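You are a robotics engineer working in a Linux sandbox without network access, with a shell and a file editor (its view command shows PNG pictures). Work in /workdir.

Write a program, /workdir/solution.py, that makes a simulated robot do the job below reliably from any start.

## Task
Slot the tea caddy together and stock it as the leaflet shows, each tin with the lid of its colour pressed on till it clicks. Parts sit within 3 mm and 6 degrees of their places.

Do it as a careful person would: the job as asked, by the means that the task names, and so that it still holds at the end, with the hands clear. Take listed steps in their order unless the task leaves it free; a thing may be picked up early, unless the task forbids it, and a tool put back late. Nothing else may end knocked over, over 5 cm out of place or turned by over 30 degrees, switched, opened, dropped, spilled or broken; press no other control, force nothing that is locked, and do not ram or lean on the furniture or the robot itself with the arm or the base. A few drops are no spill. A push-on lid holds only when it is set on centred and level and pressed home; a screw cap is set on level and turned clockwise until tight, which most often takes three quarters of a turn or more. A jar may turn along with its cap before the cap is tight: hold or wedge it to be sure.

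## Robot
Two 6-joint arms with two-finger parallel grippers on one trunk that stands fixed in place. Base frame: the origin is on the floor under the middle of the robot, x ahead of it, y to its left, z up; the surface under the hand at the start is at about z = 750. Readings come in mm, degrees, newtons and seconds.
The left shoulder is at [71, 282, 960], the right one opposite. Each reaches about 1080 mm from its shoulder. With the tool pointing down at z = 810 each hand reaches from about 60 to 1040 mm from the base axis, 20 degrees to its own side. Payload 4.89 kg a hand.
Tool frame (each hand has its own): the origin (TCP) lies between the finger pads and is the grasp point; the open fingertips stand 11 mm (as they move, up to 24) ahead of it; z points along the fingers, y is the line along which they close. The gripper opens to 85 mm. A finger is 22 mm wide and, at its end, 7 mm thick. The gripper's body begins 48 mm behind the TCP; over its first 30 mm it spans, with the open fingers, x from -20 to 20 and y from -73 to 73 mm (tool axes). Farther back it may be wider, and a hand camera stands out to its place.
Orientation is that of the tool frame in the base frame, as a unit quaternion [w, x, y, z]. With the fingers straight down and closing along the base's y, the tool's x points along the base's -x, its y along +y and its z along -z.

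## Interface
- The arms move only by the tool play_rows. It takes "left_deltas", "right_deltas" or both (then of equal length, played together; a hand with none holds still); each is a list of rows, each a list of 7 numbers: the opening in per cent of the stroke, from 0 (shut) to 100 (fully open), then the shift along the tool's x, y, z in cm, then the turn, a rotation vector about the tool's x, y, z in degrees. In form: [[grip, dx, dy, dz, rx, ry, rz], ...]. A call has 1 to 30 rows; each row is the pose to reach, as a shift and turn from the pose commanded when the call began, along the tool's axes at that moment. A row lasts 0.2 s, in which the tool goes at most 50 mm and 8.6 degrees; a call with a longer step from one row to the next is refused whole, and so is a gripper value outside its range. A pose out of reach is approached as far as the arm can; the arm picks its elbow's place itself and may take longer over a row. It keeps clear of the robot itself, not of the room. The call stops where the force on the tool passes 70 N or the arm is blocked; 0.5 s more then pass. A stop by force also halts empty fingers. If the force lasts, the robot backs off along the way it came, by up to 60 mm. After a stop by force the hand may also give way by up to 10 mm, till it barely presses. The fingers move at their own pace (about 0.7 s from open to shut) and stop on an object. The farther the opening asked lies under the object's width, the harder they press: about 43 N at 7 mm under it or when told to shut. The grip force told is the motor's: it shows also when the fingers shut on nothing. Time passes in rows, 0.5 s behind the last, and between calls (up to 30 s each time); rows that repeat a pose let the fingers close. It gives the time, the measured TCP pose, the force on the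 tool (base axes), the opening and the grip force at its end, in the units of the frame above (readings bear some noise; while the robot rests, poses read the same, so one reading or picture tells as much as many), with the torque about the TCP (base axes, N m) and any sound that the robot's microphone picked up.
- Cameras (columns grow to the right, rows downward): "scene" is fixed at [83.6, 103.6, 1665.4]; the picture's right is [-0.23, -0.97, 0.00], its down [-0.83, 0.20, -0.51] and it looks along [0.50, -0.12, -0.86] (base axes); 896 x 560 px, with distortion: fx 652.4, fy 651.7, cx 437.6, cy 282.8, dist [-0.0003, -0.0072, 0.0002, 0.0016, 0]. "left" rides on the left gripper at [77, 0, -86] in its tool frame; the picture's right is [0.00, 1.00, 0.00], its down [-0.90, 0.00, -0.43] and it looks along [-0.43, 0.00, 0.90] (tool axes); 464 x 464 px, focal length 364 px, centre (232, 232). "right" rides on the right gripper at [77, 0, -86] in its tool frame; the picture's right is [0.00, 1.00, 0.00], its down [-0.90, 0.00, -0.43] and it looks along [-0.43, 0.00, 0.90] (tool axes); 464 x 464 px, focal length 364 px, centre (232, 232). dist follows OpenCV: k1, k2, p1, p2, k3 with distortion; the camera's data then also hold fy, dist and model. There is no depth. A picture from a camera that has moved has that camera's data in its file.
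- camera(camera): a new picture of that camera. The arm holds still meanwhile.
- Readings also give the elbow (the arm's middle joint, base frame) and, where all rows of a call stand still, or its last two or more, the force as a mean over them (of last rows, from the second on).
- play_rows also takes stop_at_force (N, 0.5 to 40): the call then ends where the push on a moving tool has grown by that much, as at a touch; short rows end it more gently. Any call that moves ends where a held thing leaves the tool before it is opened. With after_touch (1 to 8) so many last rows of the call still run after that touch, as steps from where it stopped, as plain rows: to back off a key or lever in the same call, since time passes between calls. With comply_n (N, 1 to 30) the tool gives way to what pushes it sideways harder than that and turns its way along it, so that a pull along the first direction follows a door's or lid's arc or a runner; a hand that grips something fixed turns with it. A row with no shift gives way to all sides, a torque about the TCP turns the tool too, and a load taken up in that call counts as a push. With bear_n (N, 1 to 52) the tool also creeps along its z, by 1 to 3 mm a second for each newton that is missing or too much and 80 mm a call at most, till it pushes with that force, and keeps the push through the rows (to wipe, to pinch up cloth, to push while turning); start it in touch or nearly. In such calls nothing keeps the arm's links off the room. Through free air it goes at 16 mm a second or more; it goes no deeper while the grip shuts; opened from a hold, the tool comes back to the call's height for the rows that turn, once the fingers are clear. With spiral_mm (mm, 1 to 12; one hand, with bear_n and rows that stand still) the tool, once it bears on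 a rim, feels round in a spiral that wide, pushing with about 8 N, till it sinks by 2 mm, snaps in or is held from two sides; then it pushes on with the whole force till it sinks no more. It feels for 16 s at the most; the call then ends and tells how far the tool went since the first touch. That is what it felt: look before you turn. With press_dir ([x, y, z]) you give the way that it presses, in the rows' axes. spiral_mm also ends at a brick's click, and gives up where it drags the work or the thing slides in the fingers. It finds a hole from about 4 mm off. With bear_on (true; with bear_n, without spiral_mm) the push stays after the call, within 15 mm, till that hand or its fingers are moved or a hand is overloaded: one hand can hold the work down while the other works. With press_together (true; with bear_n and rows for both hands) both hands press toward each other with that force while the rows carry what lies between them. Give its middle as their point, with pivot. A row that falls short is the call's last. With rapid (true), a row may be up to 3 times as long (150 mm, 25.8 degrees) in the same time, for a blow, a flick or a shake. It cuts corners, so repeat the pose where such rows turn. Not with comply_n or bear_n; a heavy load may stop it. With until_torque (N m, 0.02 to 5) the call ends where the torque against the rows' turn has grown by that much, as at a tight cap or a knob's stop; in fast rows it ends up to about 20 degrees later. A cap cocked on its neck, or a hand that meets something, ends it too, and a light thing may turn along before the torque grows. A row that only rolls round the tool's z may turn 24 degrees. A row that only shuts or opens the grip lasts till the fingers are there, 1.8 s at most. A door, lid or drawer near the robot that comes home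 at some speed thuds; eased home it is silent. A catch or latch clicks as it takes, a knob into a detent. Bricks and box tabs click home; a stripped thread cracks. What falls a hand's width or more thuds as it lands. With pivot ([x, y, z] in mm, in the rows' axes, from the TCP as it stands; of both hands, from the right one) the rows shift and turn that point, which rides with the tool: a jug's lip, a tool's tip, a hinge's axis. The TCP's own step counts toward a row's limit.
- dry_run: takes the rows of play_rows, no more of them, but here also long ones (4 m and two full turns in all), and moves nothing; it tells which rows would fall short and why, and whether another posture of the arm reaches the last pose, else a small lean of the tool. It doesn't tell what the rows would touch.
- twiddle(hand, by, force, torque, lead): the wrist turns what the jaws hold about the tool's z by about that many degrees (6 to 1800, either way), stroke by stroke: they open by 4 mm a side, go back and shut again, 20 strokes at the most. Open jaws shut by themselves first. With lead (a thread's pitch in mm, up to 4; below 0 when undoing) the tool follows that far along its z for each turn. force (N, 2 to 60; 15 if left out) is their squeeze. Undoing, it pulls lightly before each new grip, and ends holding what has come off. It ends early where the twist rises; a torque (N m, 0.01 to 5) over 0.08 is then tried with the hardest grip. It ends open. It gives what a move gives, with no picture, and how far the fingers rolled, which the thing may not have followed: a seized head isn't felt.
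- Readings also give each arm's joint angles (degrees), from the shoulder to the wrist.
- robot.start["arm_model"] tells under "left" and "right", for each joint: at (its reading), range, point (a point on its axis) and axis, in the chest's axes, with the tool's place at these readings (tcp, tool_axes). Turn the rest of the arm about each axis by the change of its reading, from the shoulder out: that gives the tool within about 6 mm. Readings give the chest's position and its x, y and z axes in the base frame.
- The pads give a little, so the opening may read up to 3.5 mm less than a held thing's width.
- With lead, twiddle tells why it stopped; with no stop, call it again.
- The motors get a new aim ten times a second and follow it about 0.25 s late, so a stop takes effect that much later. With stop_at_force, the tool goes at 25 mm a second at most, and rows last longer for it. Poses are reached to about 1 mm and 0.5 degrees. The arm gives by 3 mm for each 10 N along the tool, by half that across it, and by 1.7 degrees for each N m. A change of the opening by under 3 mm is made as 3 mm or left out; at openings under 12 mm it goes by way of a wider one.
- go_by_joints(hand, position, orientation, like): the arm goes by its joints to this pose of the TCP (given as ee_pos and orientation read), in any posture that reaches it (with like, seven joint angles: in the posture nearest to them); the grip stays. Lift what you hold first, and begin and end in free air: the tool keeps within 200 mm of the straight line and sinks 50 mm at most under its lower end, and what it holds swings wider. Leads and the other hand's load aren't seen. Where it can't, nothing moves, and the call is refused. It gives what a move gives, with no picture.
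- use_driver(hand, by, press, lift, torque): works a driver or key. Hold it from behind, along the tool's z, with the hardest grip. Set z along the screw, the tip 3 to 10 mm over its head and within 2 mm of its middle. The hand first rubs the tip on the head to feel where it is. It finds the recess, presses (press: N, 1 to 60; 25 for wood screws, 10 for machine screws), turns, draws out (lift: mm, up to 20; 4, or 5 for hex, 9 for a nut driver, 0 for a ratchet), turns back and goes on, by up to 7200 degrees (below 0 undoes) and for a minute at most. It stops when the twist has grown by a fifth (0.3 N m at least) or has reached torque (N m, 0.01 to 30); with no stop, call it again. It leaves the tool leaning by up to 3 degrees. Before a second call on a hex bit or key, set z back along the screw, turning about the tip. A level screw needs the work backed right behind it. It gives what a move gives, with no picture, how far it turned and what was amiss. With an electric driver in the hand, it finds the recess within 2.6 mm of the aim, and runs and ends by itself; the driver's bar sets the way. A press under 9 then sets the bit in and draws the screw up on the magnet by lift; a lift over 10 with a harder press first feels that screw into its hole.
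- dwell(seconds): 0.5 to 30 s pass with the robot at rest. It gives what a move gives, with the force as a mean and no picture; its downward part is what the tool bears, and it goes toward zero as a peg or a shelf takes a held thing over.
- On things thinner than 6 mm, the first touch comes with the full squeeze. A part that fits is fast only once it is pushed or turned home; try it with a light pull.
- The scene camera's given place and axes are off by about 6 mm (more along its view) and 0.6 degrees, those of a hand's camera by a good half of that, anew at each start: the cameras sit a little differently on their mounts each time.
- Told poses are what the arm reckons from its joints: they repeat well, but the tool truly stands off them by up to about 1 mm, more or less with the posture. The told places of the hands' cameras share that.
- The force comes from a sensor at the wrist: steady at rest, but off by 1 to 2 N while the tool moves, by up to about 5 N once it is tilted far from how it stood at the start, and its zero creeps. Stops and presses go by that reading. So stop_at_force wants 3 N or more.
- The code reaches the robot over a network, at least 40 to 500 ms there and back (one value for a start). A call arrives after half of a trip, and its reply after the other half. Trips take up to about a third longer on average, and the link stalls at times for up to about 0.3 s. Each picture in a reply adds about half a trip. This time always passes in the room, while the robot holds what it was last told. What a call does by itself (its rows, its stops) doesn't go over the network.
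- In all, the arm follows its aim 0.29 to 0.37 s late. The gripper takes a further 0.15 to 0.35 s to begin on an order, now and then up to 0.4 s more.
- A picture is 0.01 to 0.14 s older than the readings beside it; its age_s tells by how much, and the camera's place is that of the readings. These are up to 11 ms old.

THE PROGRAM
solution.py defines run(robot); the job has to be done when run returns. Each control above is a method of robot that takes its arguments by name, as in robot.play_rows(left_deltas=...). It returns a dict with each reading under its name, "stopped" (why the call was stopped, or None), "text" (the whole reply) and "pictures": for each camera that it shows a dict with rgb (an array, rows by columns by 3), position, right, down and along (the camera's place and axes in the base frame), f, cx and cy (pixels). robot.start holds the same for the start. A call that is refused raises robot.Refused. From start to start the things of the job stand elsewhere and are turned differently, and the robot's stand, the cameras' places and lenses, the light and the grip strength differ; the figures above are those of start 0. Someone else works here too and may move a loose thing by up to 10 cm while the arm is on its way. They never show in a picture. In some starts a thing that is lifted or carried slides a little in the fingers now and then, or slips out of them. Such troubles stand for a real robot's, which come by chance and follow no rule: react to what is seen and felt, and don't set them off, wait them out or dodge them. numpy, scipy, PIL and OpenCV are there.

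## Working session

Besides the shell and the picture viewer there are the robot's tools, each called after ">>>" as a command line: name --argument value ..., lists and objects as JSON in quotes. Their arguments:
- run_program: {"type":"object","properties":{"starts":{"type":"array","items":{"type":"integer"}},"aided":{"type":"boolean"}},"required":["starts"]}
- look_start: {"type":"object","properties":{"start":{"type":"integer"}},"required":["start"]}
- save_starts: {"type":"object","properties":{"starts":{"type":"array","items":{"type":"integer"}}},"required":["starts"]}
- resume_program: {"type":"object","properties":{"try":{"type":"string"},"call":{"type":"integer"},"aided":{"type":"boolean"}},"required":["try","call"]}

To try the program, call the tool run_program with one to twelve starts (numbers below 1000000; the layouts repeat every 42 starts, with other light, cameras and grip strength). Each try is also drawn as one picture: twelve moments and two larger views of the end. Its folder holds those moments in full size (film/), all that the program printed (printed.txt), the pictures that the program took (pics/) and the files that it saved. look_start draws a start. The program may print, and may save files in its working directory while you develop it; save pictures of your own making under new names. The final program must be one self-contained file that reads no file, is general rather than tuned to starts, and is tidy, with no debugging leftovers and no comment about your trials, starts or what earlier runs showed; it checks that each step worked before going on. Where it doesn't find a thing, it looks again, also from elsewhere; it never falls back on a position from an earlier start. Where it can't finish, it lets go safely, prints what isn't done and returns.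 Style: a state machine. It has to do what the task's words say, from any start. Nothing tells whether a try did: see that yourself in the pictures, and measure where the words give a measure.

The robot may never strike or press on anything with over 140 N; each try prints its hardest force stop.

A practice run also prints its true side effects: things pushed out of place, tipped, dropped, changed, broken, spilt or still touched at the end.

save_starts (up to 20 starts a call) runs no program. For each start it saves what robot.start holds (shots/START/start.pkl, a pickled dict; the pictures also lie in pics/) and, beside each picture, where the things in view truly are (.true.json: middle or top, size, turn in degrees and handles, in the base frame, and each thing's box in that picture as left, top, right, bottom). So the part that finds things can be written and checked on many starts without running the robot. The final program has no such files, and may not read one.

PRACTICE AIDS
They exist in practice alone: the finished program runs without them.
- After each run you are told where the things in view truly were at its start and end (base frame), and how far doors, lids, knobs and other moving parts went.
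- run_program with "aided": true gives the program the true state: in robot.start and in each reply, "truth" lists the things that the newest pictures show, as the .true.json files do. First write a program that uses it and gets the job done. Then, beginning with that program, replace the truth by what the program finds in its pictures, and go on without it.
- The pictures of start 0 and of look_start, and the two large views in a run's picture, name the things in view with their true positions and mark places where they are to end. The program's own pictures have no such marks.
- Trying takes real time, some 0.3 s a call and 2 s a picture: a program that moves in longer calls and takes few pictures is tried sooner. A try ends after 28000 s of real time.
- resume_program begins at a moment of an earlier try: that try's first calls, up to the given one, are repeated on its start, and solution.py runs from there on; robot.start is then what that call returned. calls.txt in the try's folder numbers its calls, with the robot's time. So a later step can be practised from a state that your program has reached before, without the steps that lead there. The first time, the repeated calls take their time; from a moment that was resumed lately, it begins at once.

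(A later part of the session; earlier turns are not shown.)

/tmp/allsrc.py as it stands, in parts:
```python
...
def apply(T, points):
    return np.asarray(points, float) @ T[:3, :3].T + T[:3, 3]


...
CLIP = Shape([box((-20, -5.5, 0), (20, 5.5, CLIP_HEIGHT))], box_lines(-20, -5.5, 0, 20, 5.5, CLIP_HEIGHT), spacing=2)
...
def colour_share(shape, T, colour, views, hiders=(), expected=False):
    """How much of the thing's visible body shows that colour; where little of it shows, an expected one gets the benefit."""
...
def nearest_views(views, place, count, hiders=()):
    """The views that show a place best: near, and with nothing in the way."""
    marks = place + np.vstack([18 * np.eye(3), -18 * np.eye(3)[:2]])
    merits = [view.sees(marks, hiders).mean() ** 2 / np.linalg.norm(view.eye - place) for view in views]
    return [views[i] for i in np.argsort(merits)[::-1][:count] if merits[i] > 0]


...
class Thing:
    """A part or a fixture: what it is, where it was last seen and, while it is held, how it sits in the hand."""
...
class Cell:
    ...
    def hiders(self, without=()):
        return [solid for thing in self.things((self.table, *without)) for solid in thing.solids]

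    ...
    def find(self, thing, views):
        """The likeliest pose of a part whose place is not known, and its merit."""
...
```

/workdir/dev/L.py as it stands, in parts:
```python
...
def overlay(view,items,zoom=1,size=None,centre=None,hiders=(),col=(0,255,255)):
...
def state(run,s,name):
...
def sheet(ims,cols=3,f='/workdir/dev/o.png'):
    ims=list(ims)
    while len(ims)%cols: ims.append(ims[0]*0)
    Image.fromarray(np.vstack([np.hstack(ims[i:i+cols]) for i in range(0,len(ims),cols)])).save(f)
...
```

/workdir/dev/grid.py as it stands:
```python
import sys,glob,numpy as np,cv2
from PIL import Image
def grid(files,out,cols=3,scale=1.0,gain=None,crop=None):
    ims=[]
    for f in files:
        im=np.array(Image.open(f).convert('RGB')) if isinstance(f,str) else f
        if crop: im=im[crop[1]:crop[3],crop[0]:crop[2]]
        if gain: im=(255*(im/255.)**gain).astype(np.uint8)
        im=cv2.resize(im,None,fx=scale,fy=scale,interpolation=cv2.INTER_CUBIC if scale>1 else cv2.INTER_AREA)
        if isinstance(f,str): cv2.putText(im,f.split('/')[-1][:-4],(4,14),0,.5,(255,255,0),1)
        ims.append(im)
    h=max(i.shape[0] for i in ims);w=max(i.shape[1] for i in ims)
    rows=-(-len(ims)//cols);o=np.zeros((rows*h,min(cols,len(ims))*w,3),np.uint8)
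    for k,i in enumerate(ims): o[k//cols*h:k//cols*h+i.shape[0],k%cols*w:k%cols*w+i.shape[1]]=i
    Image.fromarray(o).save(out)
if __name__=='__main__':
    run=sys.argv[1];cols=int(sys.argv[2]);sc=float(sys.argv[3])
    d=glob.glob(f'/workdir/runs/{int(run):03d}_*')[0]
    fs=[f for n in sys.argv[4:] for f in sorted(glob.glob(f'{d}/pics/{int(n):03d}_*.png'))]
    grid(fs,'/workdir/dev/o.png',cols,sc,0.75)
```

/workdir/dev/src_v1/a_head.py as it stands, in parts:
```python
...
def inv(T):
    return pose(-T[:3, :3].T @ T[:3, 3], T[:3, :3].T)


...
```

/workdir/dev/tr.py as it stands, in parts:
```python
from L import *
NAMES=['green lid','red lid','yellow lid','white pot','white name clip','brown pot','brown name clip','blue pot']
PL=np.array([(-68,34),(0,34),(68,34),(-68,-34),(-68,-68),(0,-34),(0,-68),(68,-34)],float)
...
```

View /workdir/dev/o.png

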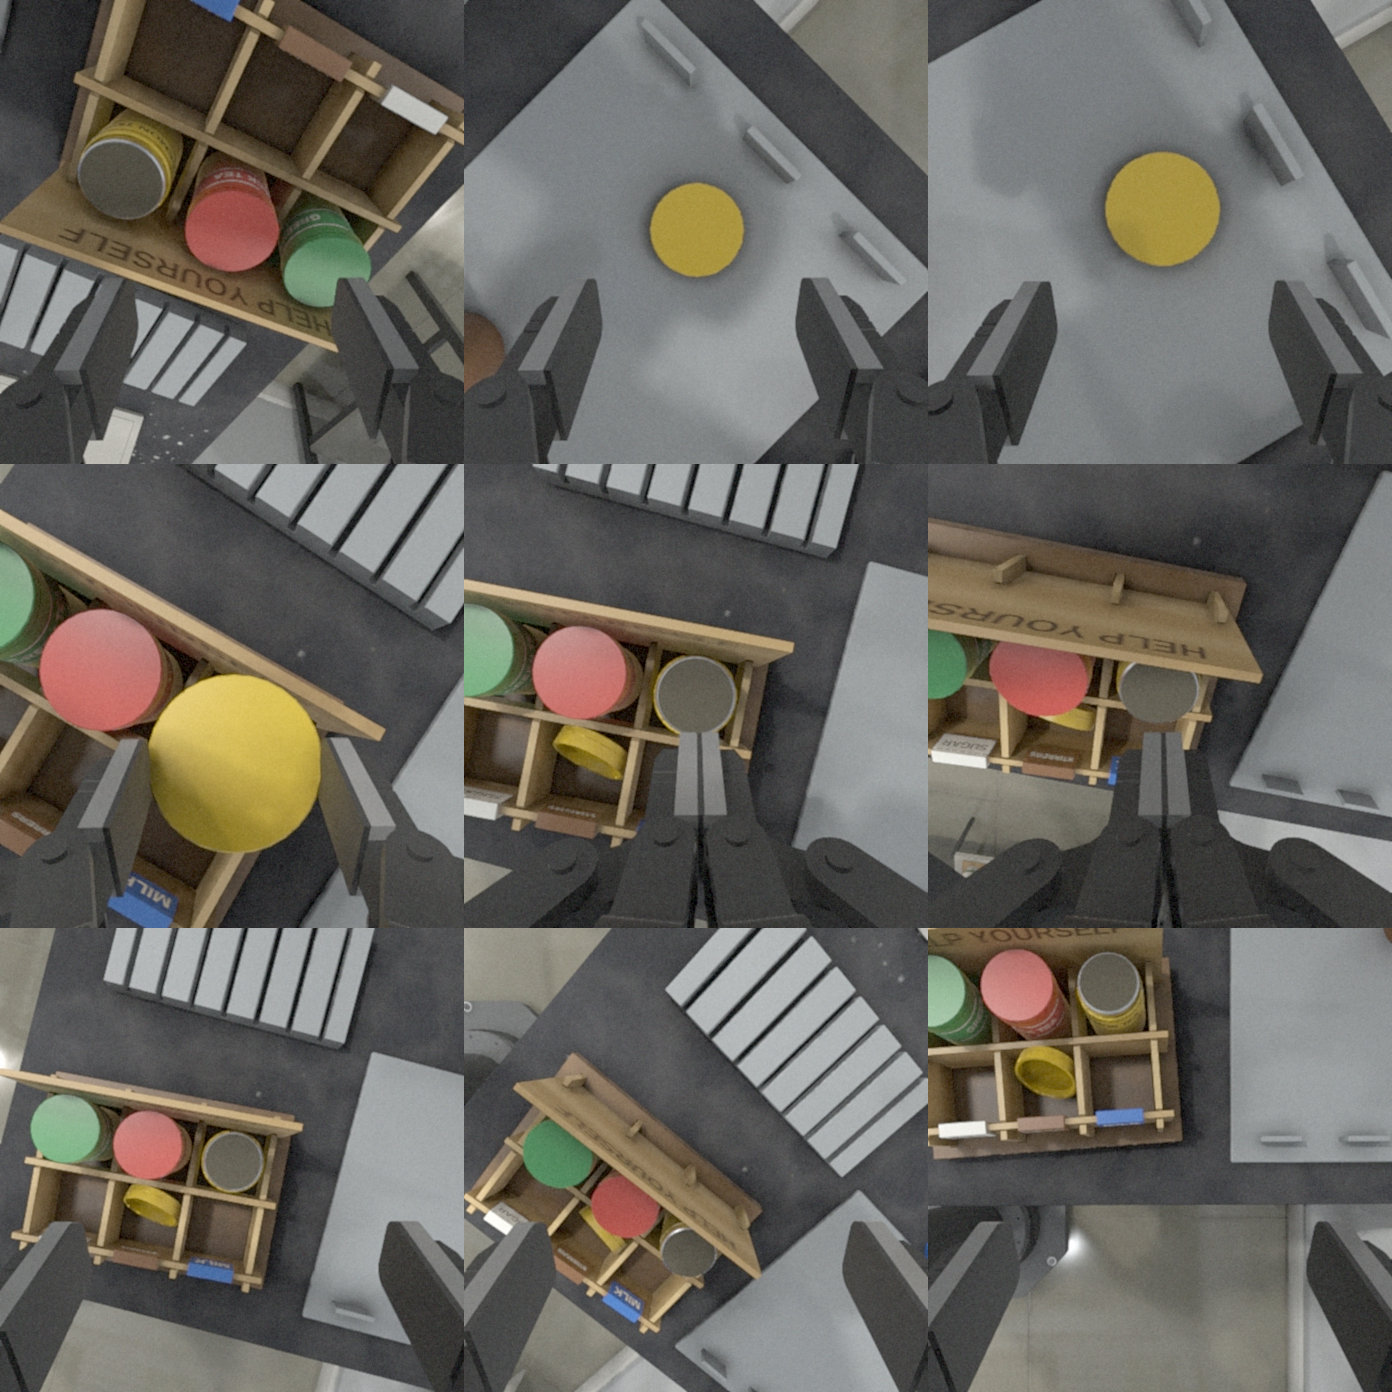

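```bash
cd /workdir; cat src/i_plan.py; sed -n 1,66p src/e_parts.py
```

```text
# ---------------------------------------------------------------- planning a move

# Fingers that come askew to a thing need slack in their opening, and they give it a twist as they shut.
Grasp = collections.namedtuple("Grasp", "tool width cost twist slack", defaults=[np.eye(4), 0.0])
# Of a kind of part: the turns that leave it the same, its grasps, the heights over its seat at which it enters
# and below which it cannot be caught on an edge, the push that takes it home, and its play there.
Kind = collections.namedtuple("Kind", "turns grasps entry engaged push play")
Plan = collections.namedtuple("Plan", "arm grasp opening turn target cost")
APPROACH, JAW_PLAY, RELEASE_PLAY, LEAST_GAP = 75.0, 11.0, 6.5, 0.7
RUN_UP, SHOVE = 22.0, 34.0


def pinch(tip, axes, width, cost):
    """The grasp that brings the middle of the fingertips to tip when they have closed to width."""
    return Grasp(pose(np.asarray(tip) - fingertip(width) * axes[:, 2], axes), width, cost)


def from_above(width, floors, leans, places=(0,), yaw=0.0, cost=0.0):
    """Grasps whose fingertips reach down to one of the floors, the first of which is the best."""
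    return [pinch((x, 0, floor + FINGER_HALF_WIDTH * abs(np.sin(np.radians(lean)))), hand_down(yaw, lean), width,
                  cost + abs(lean) / 6 + abs(floor - floors[0]) / 2 + abs(x) / 6)
            for floor, lean, x in itertools.product(floors, leans, places)]


def slanted_clip_grasps():
    """Grasps by a clip's ends that keep clear of the table both while it lies and when it stands."""
    grasps = []
    for slant, back, side in itertools.product((25, 35, 45, 55, 65), (0, 3), (90, -90)):
        sine, cosine = np.sin(np.radians(slant)), np.cos(np.radians(slant))
        tip = (0, 4.0 - back - FINGER_HALF_WIDTH * cosine, 1.5 + FINGER_HALF_WIDTH * sine)
        grasps.append(pinch(tip, turn(X * slant) @ hand_down(side), 40, back + abs(slant - 45) / 10))
    return grasps


def all_round_grasps(shape, places=(0,)):
    """Grasps across a round thing from every slant, which keep clear of the table whichever way up it is."""
    (radius, _, middle), grasps = shape.solids[0].half, []
    for lean, depth, place in itertools.product(range(-175, 180, 10), (8, 1), places):
        sine, cosine = np.sin(np.radians(lean)), np.cos(np.radians(lean))
        rise = max(1.5 + FINGER_HALF_WIDTH * abs(sine) - middle, 0) * np.sign(cosine) * (abs(cosine) > 0.4)
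        grasps.append(pinch((depth * sine, 0, middle + rise + place), hand_down(0, lean), 2 * radius,
                            abs(abs(lean) % 90 - 45) / 10 + 8 - depth + abs(place) / 4))
    return grasps


def scooping_grasps(wall):
    """Grasps by the faces of a fallen wall, at its top edge or a corner, with the fingers pitched to clear what it lies on."""
    (end, _, middle), depth, grasps = wall.solids[0].half, 15.0, []
    entries = list(itertools.product((0, end - 30, end - 9, 30 - end, 9 - end), (0, 20, -20)))
    entries += [(side * end, -side * lean) for side in (1, -1) for lean in (25, 45, 65)]
    for (x, lean), pitch in itertools.product(entries, (0, 20, -20, 33, -33)):
        pivot = pose((x, 0, 2 * middle), hand_down(0, lean)) @ pose(depth / 2 * Z)
        grasp = pinch(apply(pivot, depth / 2 * Z), pivot[:3, :3], 5, abs(x) / 20 + abs(lean) / 10 + abs(pitch) / 2)
        grasps.append(grasp._replace(twist=pivot @ pose(axes=turn(X * pitch)) @ inv(pivot),
                                     slack=depth * abs(np.tan(np.radians(pitch)))))
    return grasps


def edge_grasps(wall):
    """Grasps across a fallen wall from its top edge to its bottom edge, if the fingers open that far."""
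    end, _, middle = wall.solids[0].half
    places = (0, 30, -30, end - 26, 26 - end, end - 6, 6 - end) if 2 * middle < STROKE else ()
    return [pinch((x, side * (depth - FINGER_HALF_WIDTH * abs(np.sin(np.radians(lean)))), middle),
                  turn(X * 90 * side) @ hand_down(0, lean), 2 * middle, abs(x) / 10 + abs(lean) / 3 + 4 - depth)
            for x, side, depth, lean in itertools.product(places, (1, -1), (4, 1.2), (0, 12, -12))]


def upended(shape, grasps):
    """The same grasps from the thing's other end."""
    over = flipped(shape, np.eye(4))
    return [grasp._replace(tool=over @ grasp.tool, twist=over @ grasp.twist @ over) for grasp in grasps]


LEANS = (0, 15, -15, 28, -28, 38, -38, 48, -48)
ROUND, TWO_WAYS = np.arange(0, 360, 15), (0, 180)
KINDS = {SHORT_WALL: Kind(TWO_WAYS, from_above(5, (30,), LEANS, (0, 24, -24, 44, -44)), 14, 6.5, 18, (0.5, 0.3, 0.1)),
         LONG_WALL: Kind(TWO_WAYS, from_above(5, (20,), LEANS), 44, 16, 22, (0.5, 0.3, 0.1)),
         TALL_WALL: Kind(TWO_WAYS, from_above(5, (78,), LEANS), 44, 16, 22, (0.5, 0.3, 0.1)),
         TIN: Kind(ROUND, from_above(52, (48.5, 53), LEANS) + from_above(48, (65,), (0,), cost=1), 44, 14, 0, (5, 5, 0)),
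         POT: Kind(ROUND, from_above(50, (49, 56), LEANS), 48, 14, 0, (5, 5, 0)),
         LID: Kind(ROUND, from_above(54.6, (2, 5, 7.5), LEANS), 11, 4.5, 22, (3, 3, 0)),
         CLIP: Kind(TWO_WAYS, from_above(11, (5, 9), LEANS, (0, 9, -9)), 18, 10, 25, (10, 0.6, 0.5))}
END_GRASPS = from_above(40, (4, 9), LEANS, yaw=90)
SLANTED_GRASPS = slanted_clip_grasps()
LYING_GRASPS = [pinch((0, depth - FINGER_HALF_WIDTH * abs(np.sin(np.radians(lean))), CLIP_HEIGHT / 2),
                      turn(X * 90) @ hand_down(yaw, lean), 40 if yaw % 180 else CLIP_HEIGHT, 4 - depth + abs(lean) / 6)
                for depth in (3.5, 1.0) for yaw in (90, 270, 0, 180) for lean in LEANS[:5]]
TWISTING_GRASPS = [Grasp(grasp.tool, grasp.width, grasp.cost + abs(yaw) / 5, flat((0, 0, 0), yaw), 40 * abs(np.sin(np.radians(yaw))))
                   for grasp in from_above(11, (4,), LEANS) for yaw in (22, -22, 42, -42)]
# The grasps with which a fallen thing is stood up, and those with which it is laid down elsewhere first.
RIGHTING = {CLIP: SLANTED_GRASPS, **{shape: all_round_grasps(shape) for shape in (TIN, POT, LID)},
            **{wall: scooping_grasps(wall) for wall in WALL_NAMES}}
SHIFTING = {LID: RIGHTING[LID], **{shape: all_round_grasps(shape, (0, 20, -20)) for shape in (TIN, POT)},
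            **{wall: edge_grasps(wall) for wall in WALL_NAMES},
            CLIP: LYING_GRASPS + upended(CLIP, SLANTED_GRASPS)}
# The grasps for a wall that has its bottom edge in the air.
OVERTURNED = {wall: upended(wall, RIGHTING[wall]) for wall in WALL_NAMES}
# Places on the table at which a lying wall juts out over the edge with a top corner.
BRINKS = np.array([flat(place, yaw + skew) for along in range(130, 560, 70) for skew in (25, -25)
                   for place, yaw in (((along, 24, 0), 0), ((24, along, 0), -90))])


def jaws(width, play):
    """An opening that leaves this much play; the gripper does not go straight to the smallest ones."""
    return max(width + play, 12.5)


def headroom(thing, T):
    """How far a thing is raised from T to be clear of its place and of all that may stand on the table."""
    return max(KINDS[thing.shape].entry + 45, TABLE_Z + 100 - T[2, 3])


def lain(wall, T):
    """The pose in which a wall that is propped on its top edge comes to lie."""
    edge = pose(2 * wall.solids[0].T[:3, 3])
    return T @ edge @ pose(axes=turn(X * np.degrees(np.arctan(T[2, 2] / T[2, 1])))) @ inv(edge)


class Planner:
    """Chooses the arm and the grasp with which a thing can be both picked up and put down."""

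    def __init__(self, cell, thing, ignoring=()):
        self.cell, self.thing, self.kind = cell, thing, KINDS[thing.shape]
        self.room = cell.room((thing, *ignoring))
        self.turns = np.array([flat((0, 0, 0), angle) for angle in self.kind.turns])
        self.most_cant = 1.0 if thing.shape in RACK_WALLS else 0.6

    def cheapest(self, arm, poses, ways, opening, start):
        """The least cost of working at one of the tool poses, coming and going by the ways, and that pose's index."""
        stops = [poses + np.c_[way, np.zeros(len(poses))][:, :, None] * (0, 0, 0, 1) for way in ways]
        spare = np.min([arm.arm_clearance(stop, self.room) for stop in [poses] + stops], 0)
        swing = np.degrees(Rotation.from_matrix(start[:3, :3].T @ poses[:, :3, :3]).magnitude())
        other = self.cell.other(arm)
        crowded = arm.arm_clearance(poses, other.solids(next(other.perches()))) < 10
        cant = np.abs(poses[:, 2, 1])
        bounds = np.maximum(20 - spare, 0) / 6 + swing / 150 + 8 * crowded + 25 * cant ** 2
        bounds[(spare <= 0) | (poses[:, 2, 2] > -0.3) | (cant > self.most_cant)] = np.inf
        points, best = hand_points(round(opening)), (np.inf, 0)
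        if self.thing.shape in RACK_WALLS:
            points = np.vstack([points, jaw_points(opening)])
        for i in bounds.argsort():
            if bounds[i] + 2 >= best[0]:
                break
            gap = arm.hand_clearance(poses[i], points, self.room)[0]
            if gap > LEAST_GAP:
                path = [between(poses[i], stop[i], share) for stop in stops for share in (0.1, 0.25, 0.5, 1)]
                passing = arm.hand_clearance(path, points, self.room).min()
                if passing > LEAST_GAP:
                    best = min(best, (bounds[i] + 12 / min(passing, 8) + 4 / min(gap, 8), i))
        return best

    def pick(self, arm, grasp, T):
        """The cost of taking the thing from T with this grasp, and the turn and the opening that go with it."""
        poses = T @ self.turns @ grasp.twist @ grasp.tool
        ways = [-APPROACH * poses[:, :3, 2], np.tile(headroom(self.thing, T) * Z, (len(poses), 1))]
        span = grasp.width + grasp.slack
        for play, extra in ((JAW_PLAY, 0), (RELEASE_PLAY, 4)):
            cost, i = self.cheapest(arm, poses, ways, jaws(span, play), arm.aim)
            if cost < np.inf:
                break
        return cost + extra, self.turns[i], jaws(span, play)

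    def place(self, arm, in_hand, width, targets, start):
        """The cost of the best way to put the thing, held like this, on one of the targets, and its pose there."""
        places = (np.array(targets)[:, None] @ self.turns).reshape(-1, 4, 4)
        ways = [np.array([headroom(self.thing, T) * Z for T in places])]
        cost, i = self.cheapest(arm, places @ inv(in_hand), ways, jaws(width, RELEASE_PLAY), start)
        return cost, places[i]

    def plan(self, grasps, targets, source=None):
        """The cheapest plan that takes the thing to one of the targets, or None."""
        source = self.thing.T if source is None else source
        best, least = None, np.inf
        options = [(grasp.cost + (4 if arm.side < 0 else 0), arm, grasp) for arm in self.cell.arms if arm.calibrated
                   for grasp in grasps]
        for cost, arm, grasp in sorted(options, key=lambda option: option[0]):
            if cost + 4 > least or not len(targets):
                break
            picking, turned, opening = self.pick(arm, grasp, source)
            if cost + picking + 2 < least:
                placing, target = self.place(arm, inv(grasp.tool), grasp.width, targets, source @ turned @ grasp.tool)
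                if cost + picking + placing < least:
                    least = cost + picking + placing
                    best = Plan(arm, grasp, opening, turned, target, least)
        return best

    def free_spots(self, radius, count=5):
        """Places on the table or the tray with the most room round them, well within reach and away from the table's edges."""
        cell = self.cell
        u, v = np.meshgrid(np.arange(60, TABLE_WIDTH - 60, 15), np.arange(45, 520, 15))
        places = apply(cell.table.T, np.stack([u, v, 0 * u], -1).reshape(-1, 3))
        beyond = np.abs(apply(inv(cell.tray.T), places))[:, :2] - TRAY.solids[0].half[:2]
        places[:, 2] += TRAY_TOP * (beyond.max(1) < 0)
        solids = [s for s in self.room if s.distance(places - 3 * Z).min() > 0 or s.T[2, 3] > TABLE_Z + TRAY_TOP]
        room = nearest(places + 10 * Z, solids, 110.0)
        merits = np.where((np.abs(beyond.max(1)) > 34) & (room > radius), room, -np.inf)
        span = np.linalg.norm(places - cell.left.shoulder, axis=1)
        merits -= np.maximum(np.maximum(span - 800, 380 - span), 0) / 2 + np.maximum(200 - np.minimum(u, v).ravel(), 0)
        spots = []
        while len(spots) < count and merits.max() > -np.inf:
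            spots.append(places[merits.argmax()])
            merits[np.linalg.norm(places - spots[-1], axis=1) < 70] = -np.inf
        return spots

    def resting_places(self, lying=False):
        """Poses in which the thing can be set down for a while."""
        cell, shape = self.cell, self.thing.shape
        stance = pose(axes=turn(X * 90 * lying)) @ pose(-shape.solids[0].T[:3, 3])
        if shape in RACK_WALLS:
            places = ([resting(shape, T @ stance, cell.platforms())[0] for T in cell.table.T @ BRINKS] if lying else
                      [cell.rack.T @ rack_slot(i) for i in range(len(RACK_WALLS))])
            others = [solid for other in (cell.things([cell.table]) if lying else cell.riders(cell.rack))
                      if other is not self.thing for solid in other.solids]
            gaps = [nearest(apply(T, shape.skin), others, 20.0 if lying else 85.0).min() for T in places]
            return [T for T, gap in zip(places, gaps) if gap > max(max(gaps) - 5, 8)]
        yaws = range(0, 360, 30) if lying else range(0, 180, 30) if shape is CLIP else (0,)
        spots = self.free_spots(60 if lying and shape in (TIN, POT) else 42)
        return [resting(shape, flat(spot, yaw) @ stance, cell.platforms()[:1])[0] for spot in spots for yaw in yaws]

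    def propped_places(self):
        """Poses in which a wall touches the rack with its top edge, so that it lies down across the rack when it is let go."""
        cell, shape = self.cell, self.thing.shape
        height = 2 * shape.solids[0].half[2]
        places = [cell.rack.T @ flat((x, 0, RACK_TOP + 2.5), yaw) @ pose(-height / 2 * Y, turn(X * (90 + tilt))) @ pose(-height * Z)
                  for x, yaw, tilt in itertools.product(range(-60, 61, 30), (90, -90), (25, 40))]
        others = cell.hiders([cell.rack, self.thing])
        return [T for T in places if nearest(apply(lain(shape, T), shape.skin), others).min() > 8]

    def stopover(self, goal=None):
        """A plan that sets the thing down out of the way, and so that it can go on from there to goal; or None."""
        def first(grasps, places, good):
            while places:
                plan = self.plan(grasps, places)
                if plan is None or good(plan.target):
                    return plan
                places = [T for T in places if min(max(apart(T @ turned, plan.target)) for turned in self.turns) > 1]
            return None

        def handy(T):
            return goal is None or self.plan(self.kind.grasps, [goal], T) is not None

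        def rightable(T):
            return self.plan(RIGHTING[shape], stands, T) is not None

        shape, stands = self.thing.shape, self.resting_places()
        if shape in RACK_WALLS and self.thing.T[2, 2] > 0.98:
            return first(self.kind.grasps, stands, handy)
        if shape not in RACK_WALLS and upright(self.thing.T):
            free = nearest(self.thing.middle, self.cell.tray.solids[1:]) > 25
            others = END_GRASPS + TWISTING_GRASPS * int(free) if shape is CLIP else []
            return first(self.kind.grasps + others, stands, handy) or first(RIGHTING[shape], stands, handy)
        plan = first(RIGHTING[shape], stands, handy) or first(SHIFTING[shape], self.resting_places(lying=True), rightable)
        if plan is None and shape in RACK_WALLS:
            return first(OVERTURNED[shape], self.propped_places(), lambda T: rightable(lain(shape, T)))
        return plan

    def shove(self):
        """An arm, where its shut fingertips start, and the way in which they push a wall along its length; or None."""
        (end, _, middle), T, options = self.thing.shape.solids[0].half, self.thing.T, []
        for side, arm in itertools.product((1, -1), self.cell.arms):
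            way = -side * unit(T[:3, 0] * (1, 1, 0))
            foot = min((apply(T, (side * end, 0, z)) for z in (8, 2 * middle - 8)), key=lambda point: point[2])
            spots = [apply(T, (side * end, y, 2 * middle - 20)) for y in (10.5, -10.5)] if T[2, 2] > 0.95 else [foot]
            starts = np.array([pose(spot - RUN_UP * way + fingertip(0) * Z, hand_down(heading(way) + yaw))
                               for spot in spots for yaw in (90, -90)])
            ways = [np.tile(by, (len(starts), 1)) for by in ((RUN_UP + SHOVE) * way, APPROACH * Z)]
            cost, i = self.cheapest(arm, starts, ways, 0, arm.aim)
            if arm.calibrated and cost < np.inf and nearest(self.thing.middle + (end + SHOVE) * way, self.room) > 12:
                options.append((cost, arm, starts[i], way))
        return min(options, key=lambda option: option[0])[1:] if options else None


# ---------------------------------------------------------------- the parts
# Each shape's origin is the middle of its underside. The caddy's x runs from left to right, its y to the back.

TABLE_Z = 750.0
TABLE_WIDTH = 695.0
BASE_TOP, GROOVE_FLOOR, PITCH = 20.0, 10.0, 68.0
WALL_TOP = BASE_TOP + 44.0
NOTCH_DEPTH = 22.0
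TRAY_TOP, FIN_TOP = 6.0, 26.5
RACK_FLOOR, RACK_TOP, RACK_PITCH = 8.0, 22.0, 34.0
TIN_HEIGHT, POT_HEIGHT, LID_HEIGHT, CLIP_HEIGHT = 74.0, 70.0, 14.0, 21.0
CLIP_DEPTH, LID_SEAT = 17.4, 65.7
TEA_COLOURS, POT_COLOURS = ("green", "red", "yellow"), ("white", "brown", "blue")


def outline(x0, y0, x1, y1, z):
    corners = [(x0, y0, z), (x1, y0, z), (x1, y1, z), (x0, y1, z)]
    return list(zip(corners, corners[1:] + corners[:1]))


def box_lines(x0, y0, z0, x1, y1, z1):
    return (outline(x0, y0, x1, y1, z0) + outline(x0, y0, x1, y1, z1)
            + [((x, y, z0), (x, y, z1)) for x in (x0, x1) for y in (y0, y1)])


def wall_shape(length, height, notches, from_top):
    """A 5 mm board along x with notches in its upper or lower edge."""
    cut, back = (height, 0.0) if from_top else (0.0, height)
    floor = height - NOTCH_DEPTH if from_top else NOTCH_DEPTH
    lead = cut + 1.5 * np.sign(floor - cut)
    ends = [-length / 2] + [x + side * 2.8 for x in notches for side in (-1, 1)] + [length / 2]
    detail, lines = [box((ends[0], -2.5, back), (ends[-1], 2.5, floor))], []
    for x0, x1 in zip(ends[::2], ends[1::2]):
        detail.append(box((x0, -2.5, back), (x1, 2.5, lead)))
        detail.append(box((x0 + 1.5 * (x0 > ends[0]), -2.5, back), (x1 - 1.5 * (x1 < ends[-1]), 2.5, cut)))
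        lines += [((x0 + 1, y, cut), (x1 - 1, y, cut)) for y in (-2.5, 2.5)]
    for y in (-2.5, 2.5):
        lines += [((ends[0], y, back), (ends[-1], y, back))] + [((x, y, 0), (x, y, height)) for x in (ends[0], ends[-1])]
        lines += [((x, y, floor), (x, y, lead)) for x in ends[1:-1]] + [((x - 2.2, y, floor), (x + 2.2, y, floor)) for x in notches]
    lines += [((x, -2.2, z), (x, 2.2, z)) for x in (ends[0], ends[-1]) for z in (0, height)]
    lines += [((x, -2.2, z), (x, 2.2, z)) for x in ends[1:-1] for z in (floor, lead)]
    return Shape([box((ends[0], -2.5, 0), (ends[-1], 2.5, height))], lines, detail=detail)


def joined(parts, spacing):
    """One shape made of (shape, pose) pairs."""
    return Shape([solid for shape, T in parts for solid in shape.at(T)],
                 [apply(T, line) for shape, T in parts for line in shape.lines
                  if np.linalg.norm(np.subtract(*line)) > 30], spacing=spacing,
                 detail=[solid.moved(T) for shape, T in parts for solid in shape.detail])


GROOVES = PITCH * np.array([-1.5, -0.5, 0.5, 1.5])
BASE = Shape([box((-123, -90, 0), (123, 90, BASE_TOP))], outline(-123, -90, 123, 90, BASE_TOP))
GROOVED_BASE = Shape(BASE.solids, BASE.lines + [((x + s, -78, BASE_TOP), (x + s, 78, BASE_TOP)) for x in GROOVES for s in (-3, 3)])
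SHORT_WALL = wall_shape(160, 54, (-PITCH, 0, PITCH), True)
LONG_WALL = wall_shape(228, 44, GROOVES, False)
TALL_WALL = wall_shape(228, 105, GROOVES, False)
WALL_NAMES = {SHORT_WALL: "short wall", LONG_WALL: "long wall", TALL_WALL: "tall wall"}
WALL_PLACES = ([(SHORT_WALL, flat((x, 0, GROOVE_FLOOR), 90)) for x in GROOVES]
               + [(shape, flat((0, y, BASE_TOP))) for shape, y in zip((LONG_WALL, LONG_WALL, TALL_WALL), (-PITCH, 0, PITCH))])
TIN = Shape([drum(26, 0, 64), drum(24, 60, TIN_HEIGHT)], rims=[(26, 0), (24.3, 73.1), (22.65, 73.7)], sides=[(26.25, 2, 60)],
            spacing=3, detail=[drum(26, 0, 62), drum(24.2, 60, 72.9), drum(22.65, 60, 73.7)])
POT = Shape([drum(25, 0, POT_HEIGHT), drum(22, 60, 88)], rims=[(25, 0), (25.1, POT_HEIGHT), (22.8, POT_HEIGHT)],
            sides=[(25.15, 2, 68)], spacing=3, detail=[drum(25, 0, POT_HEIGHT), drum(20.5, 60, 86)])
```

```bash
cd /workdir; cat dev/slips.py; grep -l "slipped" runs/0[2-4]*/log.txt | wc -l; ls runs/0[2-4]*/log.txt | wc -l;  grep -H "recover.*slipped" runs/0[2-4]*/log.txt | sed -E 's/.*runs\/([0-9]+_start[0-9]+).*the (.*) slipped.*/\1 \2/' | awk '{k=$NF; a[k]++} END{for(k in a) print k,a[k]}'; grep -H -A3 "recover.*lid slipped" runs/0[2-4]*/log.txt | cut -c1-150 | grep -E "recover|survey|find"
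```

```text
import glob,re,collections
cnt=collections.Counter();sl=collections.Counter();starts=collections.defaultdict(list)
for f in sorted(glob.glob('runs/0[23]*_start*/log.txt')):
    run=int(f.split('/')[1][:3])
    if run<26: continue
    L=open(f).read().split('\n');cur=None;key=None
    for l in L:
        m=re.match(r'sight (.*) call',l)
        if m: cur=m.group(1).split()[-1] if 'wall' not in m.group(1) else m.group(1)
        m=re.match(r'\s+plan (\w+) (\w+) [\d.]+ lean (\d+) open ([\d.]+)',l)
        if m:
            key=(cur,m.group(4) if cur=='tin' else '');cnt[key]+=1
        if 'slipped out' in l and l.startswith('recover'):
            sl[key]+=1;starts[key].append(f.split('/')[1])
for k in sorted(cnt): print(k,cnt[k],sl[k],starts[k])
51
166
clip 1
tin 25
lid 6
pot 18
wall 34
runs/020_start9/log.txt:recover yellow lid call 411 pic 106 t 870 the yellow lid slipped out of the fingers
runs/034_start113/log.txt:recover green lid call 343 pic 89 t 757 the green lid slipped out of the fingers
runs/036_start147/log.txt:recover green lid call 372 pic 100 t 798 the green lid slipped out of the fingers
runs/038_start179/log.txt:recover yellow lid call 407 pic 111 t 850 the yellow lid slipped out of the fingers
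runs/041_start194/log.txt:recover red lid call 495 pic 132 t 1216 the red lid slipped out of the fingers
runs/043_start217/log.txt:recover yellow lid call 695 pic 184 t 1689 the yellow lid slipped out of the fingers
```

```bash
cd /workdir/dev; cat > clipstat.py <<'E'
from L import *
import sys
out=[]
dirs=sorted(glob.glob('/workdir/runs/03[6-9]_start*')+glob.glob('/workdir/runs/04[13]_start*'))
for d in dirs[int(sys.argv[1])::2]:
    fs=sorted(glob.glob(d+'/state_0*find_stock*'))
    if not fs: continue
    j=state(0,0,fs[0]);c=j.cell;views=j.views;line=d.split('/')[-1]
    t0=time.time()
    for p in c.parts:
        if p.T is None:
            T,m=c.find(p,views)
            if p.shape is CLIP and T is not None:
                hid=c.hiders([c.tray]);near=nearest_views(views,T[:3,3]+20*Z,5,hid)
                sh=colour_share(CLIP,T,p.colour,near,hid)
                p.T=T
                q=Thing('x',CLIP,colour=p.colour);T2,m2=c.find(q,views)
                line+=f' | {p.colour} {m:.2f} sh {sh:.2f} fp {m2:.2f}'
            elif m<0.7: line+=f' | {p.name} {m:.2f}'
            p.T=T if m>0.45 else None
    print(line,round(time.time()-t0),flush=True)
E
(OMP_NUM_THREADS=1 timeout 570 python clipstat.py 0 > /tmp/c0.txt 2>&1 &  OMP_NUM_THREADS=1 timeout 570 python clipstat.py 1 > /tmp/c1.txt 2>&1; wait); cat /tmp/c0.txt /tmp/c1.txt | sort
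```

```text
036_start140 | brown pot 0.65 | white 0.79 sh 0.67 fp 0.29 | brown 0.69 sh 0.44 fp 0.00 | blue 0.86 sh 0.75 fp 0.00 8
036_start141 | white 0.90 sh 0.54 fp 0.12 | brown 0.66 sh 0.43 fp 0.00 | blue 0.81 sh 0.97 fp 0.00 7
036_start142 | white 0.77 sh 0.65 fp 0.26 | brown 0.84 sh 0.69 fp 0.00 | blue 0.82 sh 0.66 fp 0.00 8
036_start143 | white 0.89 sh 0.65 fp 0.15 | brown 0.83 sh 0.52 fp 0.00 | blue 0.84 sh 0.74 fp 0.00 6
036_start144 | white 0.84 sh 0.53 fp 0.15 | brown 0.87 sh 0.74 fp 0.00 | blue 0.85 sh 0.78 fp 0.00 7
036_start145 | white 0.90 sh 0.60 fp 0.16 | brown 0.77 sh 0.72 fp 0.00 | blue 0.86 sh 0.85 fp 0.00 7
036_start146 | yellow tin 0.67 | white 0.46 sh 0.36 fp 0.28 | brown 0.74 sh 0.63 fp 0.00 | blue 0.89 sh 0.60 fp 0.00 11
036_start147 | white 0.87 sh 0.73 fp 0.24 | brown 0.81 sh 0.55 fp 0.00 | blue 0.87 sh 0.71 fp 0.00 8
036_start148 | brown pot 0.63 | white 0.86 sh 0.71 fp 0.12 | brown 0.92 sh 0.79 fp 0.00 | blue 0.83 sh 0.66 fp 0.00 7
036_start149 | white 0.83 sh 0.52 fp 0.14 | brown 0.92 sh 0.75 fp 0.00 | blue 0.87 sh 0.80 fp 0.00 8
036_start150 | brown pot 0.66 | white 0.86 sh 0.78 fp 0.05 | brown 0.81 sh 0.59 fp 0.00 | blue 0.81 sh 0.79 fp 0.00 7
036_start151 | white 0.78 sh 0.58 fp 0.16 | brown 0.75 sh 0.63 fp 0.00 | blue 0.91 sh 0.76 fp 0.00 8
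037_start146 | white 0.59 sh 0.36 fp 0.25 | brown 0.75 sh 0.62 fp 0.00 | blue 0.91 sh 0.60 fp 0.00 10
037_start151 | white 0.79 sh 0.56 fp 0.09 | brown 0.77 sh 0.67 fp 0.00 | blue 0.89 sh 0.75 fp 0.00 8
037_start152 | white 0.60 sh 0.37 fp 0.23 | brown 0.78 sh 0.77 fp 0.00 | blue 0.80 sh 0.77 fp 0.00 11
037_start153 | white 0.81 sh 0.48 fp 0.28 | brown 0.78 sh 0.65 fp 0.00 | blue 0.85 sh 0.77 fp 0.00 9
037_start154 | white 0.82 sh 0.69 fp 0.16 | brown 0.80 sh 0.68 fp 0.00 | blue 0.76 sh 0.64 fp 0.00 9
037_start155 | white 0.62 sh 0.39 fp 0.05 | brown 0.73 sh 0.44 fp 0.00 | blue 0.80 sh 0.73 fp 0.00 12
037_start156 | white 0.75 sh 0.56 fp 0.25 | brown 0.78 sh 0.65 fp 0.00 | blue 0.82 sh 0.79 fp 0.00 11
037_start157 | white 0.75 sh 0.49 fp 0.16 | brown 0.77 sh 0.65 fp 0.00 | blue 0.86 sh 0.87 fp 0.00 13
037_start168 | white 0.83 sh 0.68 fp 0.24 | brown 0.83 sh 0.72 fp 0.00 | blue 0.81 sh 0.62 fp 0.00 9
037_start169 | white 0.84 sh 0.67 fp 0.14 | brown 0.76 sh 0.50 fp 0.00 | blue 0.84 sh 0.86 fp 0.00 11
037_start170 | white 0.87 sh 0.56 fp 0.18 | brown 0.81 sh 0.76 fp 0.00 | blue 0.90 sh 0.81 fp 0.00 8
037_start171 | white 0.84 sh 0.67 fp 0.05 | brown 0.67 sh 0.43 fp 0.00 | blue 0.75 sh 0.83 fp 0.00 9
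038_start151 | white 0.79 sh 0.56 fp 0.18 | brown 0.74 sh 0.66 fp 0.00 | blue 0.89 sh 0.76 fp 0.00 9
038_start172 | white 0.89 sh 0.83 fp 0.17 | brown 0.85 sh 0.81 fp 0.00 | blue 0.84 sh 0.58 fp 0.00 11
038_start173 | white 0.85 sh 0.71 fp 0.23 | brown 0.85 sh 0.68 fp 0.17 | blue 0.92 sh 0.64 fp 0.00 11
038_start174 | green tin 0.61 | yellow tin 0.66 | brown pot 0.64 | white 0.64 sh 0.62 fp 0.08 | brown 0.81 sh 0.72 fp 0.00 | blue 0.81 sh 0.69 fp 0.00 11
038_start175 | white 0.89 sh 0.74 fp 0.15 | brown 0.78 sh 0.46 fp 0.00 | blue 0.92 sh 0.84 fp 0.00 10
038_start176 | white 0.87 sh 0.61 fp 0.06 | brown 0.86 sh 0.75 fp 0.00 | blue 0.85 sh 0.81 fp 0.00 9
038_start177 | white 0.81 sh 0.79 fp 0.02 | brown 0.74 sh 0.58 fp 0.00 | blue 0.80 sh 0.60 fp 0.00 10
038_start178 | white 0.73 sh 0.49 fp 0.25 | brown 0.79 sh 0.70 fp 0.00 | blue 0.87 sh 0.87 fp 0.00 10
038_start179 | blue pot 0.70 | white 0.72 sh 0.46 fp 0.19 | brown 0.83 sh 0.48 fp 0.00 | blue 0.86 sh 0.72 fp 0.00 9
038_start180 | white 0.93 sh 0.72 fp 0.19 | brown 0.85 sh 0.68 fp 0.00 | blue 0.78 sh 0.77 fp 0.00 10
038_start181 | white 0.86 sh 0.62 fp 0.09 | brown 0.76 sh 0.44 fp 0.00 | blue 0.89 sh 0.81 fp 0.00 9
038_start182 | white 0.70 sh 0.69 fp 0.08 | brown 0.69 sh 0.46 fp 0.00 | blue 0.84 sh 0.78 fp 0.00 9
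039_start178 | white 0.78 sh 0.52 fp 0.24 | brown 0.76 sh 0.68 fp 0.00 | blue 0.89 sh 0.87 fp 0.00 12
039_start179 | white 0.76 sh 0.47 fp 0.18 | brown 0.87 sh 0.49 fp 0.00 | blue 0.87 sh 0.72 fp 0.00 9
039_start183 | white 0.92 sh 0.58 fp 0.24 | brown 0.79 sh 0.52 fp 0.00 | blue 0.89 sh 0.94 fp 0.00 9
039_start184 | white 0.87 sh 0.51 fp 0.12 | brown 0.80 sh 0.70 fp 0.00 | blue 0.79 sh 0.69 fp 0.00 8
039_start185 | white 0.93 sh 0.66 fp 0.12 | brown 0.82 sh 0.52 fp 0.00 | blue 0.91 sh 0.71 fp 0.00 12
039_start186 | white 0.76 sh 0.45 fp 0.19 | brown 0.83 sh 0.70 fp 0.00 | blue 0.79 sh 0.78 fp 0.00 9
039_start187 | white 0.84 sh 0.73 fp 0.11 | brown 0.81 sh 0.71 fp 0.00 | blue 0.82 sh 0.85 fp 0.00 12
039_start188 | white 0.74 sh 0.45 fp 0.19 | brown 0.75 sh 0.66 fp 0.00 | blue 0.92 sh 0.61 fp 0.00 10
039_start189 | white 0.90 sh 0.54 fp 0.25 | brown 0.91 sh 0.59 fp 0.00 | blue 0.86 sh 0.74 fp 0.00 11
039_start190 | brown pot 0.66 | white 0.73 sh 0.70 fp 0.03 | brown 0.96 sh 0.78 fp 0.00 | blue 0.80 sh 0.68 fp 0.00 10
039_start191 | white 0.80 sh 0.51 fp 0.15 | brown 0.83 sh 0.74 fp 0.00 | blue 0.87 sh 0.88 fp 0.00 11
039_start192 | brown pot 0.61 | white 0.80 sh 0.79 fp 0.04 | brown 0.79 sh 0.59 fp 0.00 | blue 0.83 sh 0.77 fp 0.00 9
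041_start193 | white 0.80 sh 0.70 fp 0.54 | brown 0.73 sh 0.59 fp 0.00 | blue 0.90 sh 0.74 fp 0.00 13
041_start194 | blue pot 0.68 | white 0.60 sh 0.64 fp 0.12 | brown 0.84 sh 0.75 fp 0.00 | blue 0.78 sh 0.71 fp 0.00 15
041_start195 | white 0.60 sh 0.37 fp 0.22 | brown 0.80 sh 0.67 fp 0.00 | blue 0.87 sh 0.77 fp 0.00 12
041_start196 | white 0.77 sh 0.65 fp 0.17 | brown 0.76 sh 0.71 fp 0.00 | blue 0.77 sh 0.65 fp 0.00 10
041_start197 | white 0.54 sh 0.34 fp 0.06 | brown 0.79 sh 0.47 fp 0.00 | blue 0.92 sh 0.76 fp 0.00 11
041_start198 | white 0.79 sh 0.63 fp 0.19 | brown 0.73 sh 0.66 fp 0.00 | blue 0.81 sh 0.79 fp 0.00 8
041_start199 | white 0.58 sh 0.38 fp 0.37 | brown 0.72 sh 0.68 fp 0.00 | blue 0.81 sh 0.86 fp 0.00 13
041_start210 | white 0.84 sh 0.67 fp 0.21 | brown 0.87 sh 0.69 fp 0.00 | blue 0.86 sh 0.64 fp 0.00 9
041_start211 | white 0.89 sh 0.80 fp 0.23 | brown 0.71 sh 0.47 fp 0.00 | blue 0.78 sh 0.87 fp 0.00 10
041_start212 | white 0.74 sh 0.68 fp 0.23 | brown 0.84 sh 0.90 fp 0.00 | blue 0.82 sh 0.77 fp 0.00 10
041_start213 | white 0.92 sh 0.84 fp 0.88 | brown 0.63 sh 0.40 fp 0.00 | blue 0.76 sh 0.82 fp 0.00 10
041_start214 | white 0.85 sh 0.78 fp 0.20 | brown 0.86 sh 0.68 fp 0.00 | blue 0.90 sh 0.61 fp 0.00 10
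043_start215 | white 0.88 sh 0.72 fp 0.21 | brown 0.78 sh 0.72 fp 0.00 | blue 0.89 sh 0.66 fp 0.00 9
043_start216 | white 0.82 sh 0.65 fp 0.16 | brown 0.83 sh 0.72 fp 0.00 | blue 0.84 sh 0.67 fp 0.00 8
043_start217 | brown pot 0.65 | white 0.85 sh 0.79 fp 0.04 | brown 0.69 sh 0.47 fp 0.00 | blue 0.72 sh 0.79 fp 0.00 11
043_start218 | white 0.86 sh 0.88 fp 0.16 | brown 0.79 sh 0.78 fp 0.00 | blue 0.82 sh 0.77 fp 0.00 9
043_start219 | white 0.90 sh 0.79 fp 0.07 | brown 0.76 sh 0.62 fp 0.00 | blue 0.89 sh 0.60 fp 0.00 10
043_start220 | white 0.76 sh 0.47 fp 0.29 | brown 0.82 sh 0.66 fp 0.00 | blue 0.84 sh 0.88 fp 0.00 9
043_start221 | white 0.75 sh 0.48 fp 0.23 | brown 0.90 sh 0.52 fp 0.00 | blue 0.88 sh 0.69 fp 0.00 11
043_start222 | white 0.92 sh 0.64 fp 0.12 | brown 0.84 sh 0.69 fp 0.00 | blue 0.87 sh 0.85 fp 0.00 9
043_start223 | white 0.83 sh 0.67 fp 0.13 | brown 0.70 sh 0.49 fp 0.00 | blue 0.90 sh 0.78 fp 0.00 8
043_start224 | white 0.66 sh 0.69 fp 0.12 | brown 0.62 sh 0.43 fp 0.00 | blue 0.79 sh 0.76 fp 0.00 17
043_start225 | white 0.89 sh 0.62 fp 0.11 | brown 0.61 sh 0.39 fp 0.00 | blue 0.78 sh 0.97 fp 0.00 9
043_start226 | white 0.86 sh 0.53 fp 0.12 | brown 0.90 sh 0.71 fp 0.00 | blue 0.86 sh 0.70 fp 0.00 8
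```

```bash
cd /workdir/dev; cat > t.py <<'E'
from L import *
ims=[]
for d in ['041_start213','041_start193','041_start199','036_start146']:
    j=state(0,0,sorted(glob.glob('/workdir/runs/'+d+'/state_0*find_stock*'))[0]);c=j.cell;views=j.views
    for p in c.parts:
        if p.T is None:
            T,m=c.find(p,views);p.T=T
            if p.name=='white name clip':
                hid=c.hiders([c.tray]);q=Thing('x',CLIP,colour=p.colour);T2,m2=c.find(q,views)
                print(d,m,apply(inv(c.table.T),T[:3,3]),T[2,2],m2,apply(inv(c.table.T),T2[:3,3]),T2[2,2])
                for TT in (T,T2):
                    for v in nearest_views(views,TT[:3,3]+20*Z,5,hid)[:3]: ims.append(overlay(v,[(CLIP,TT)],2,220))
                break
sheet(ims,6)
E
python t.py
```

```text
041_start213 0.9224376731301939 [501.21  32.15  11.92] -0.2636129767611548 0.88 [ 98.25 583.47   6.71] 0.1967385184343196
041_start193 0.8032454361054767 [524.83 151.14   6.01] 0.9999999976077951 0.5432098765432098 [691.83 452.57   2.76] 0.14781563353517357
041_start199 0.5800025930361368 [629.06  74.76   2.9 ] 0.9917765227246008 0.37308694858743685 [690.3  439.17   5.5 ] 1.496087201572942e-05
036_start146 0.4643238307532489 [655.74  29.69  -0.  ] 0.9999999997199905 0.28117503968970703 [360.98 121.16  -0.32] 0.3169280272329728
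```

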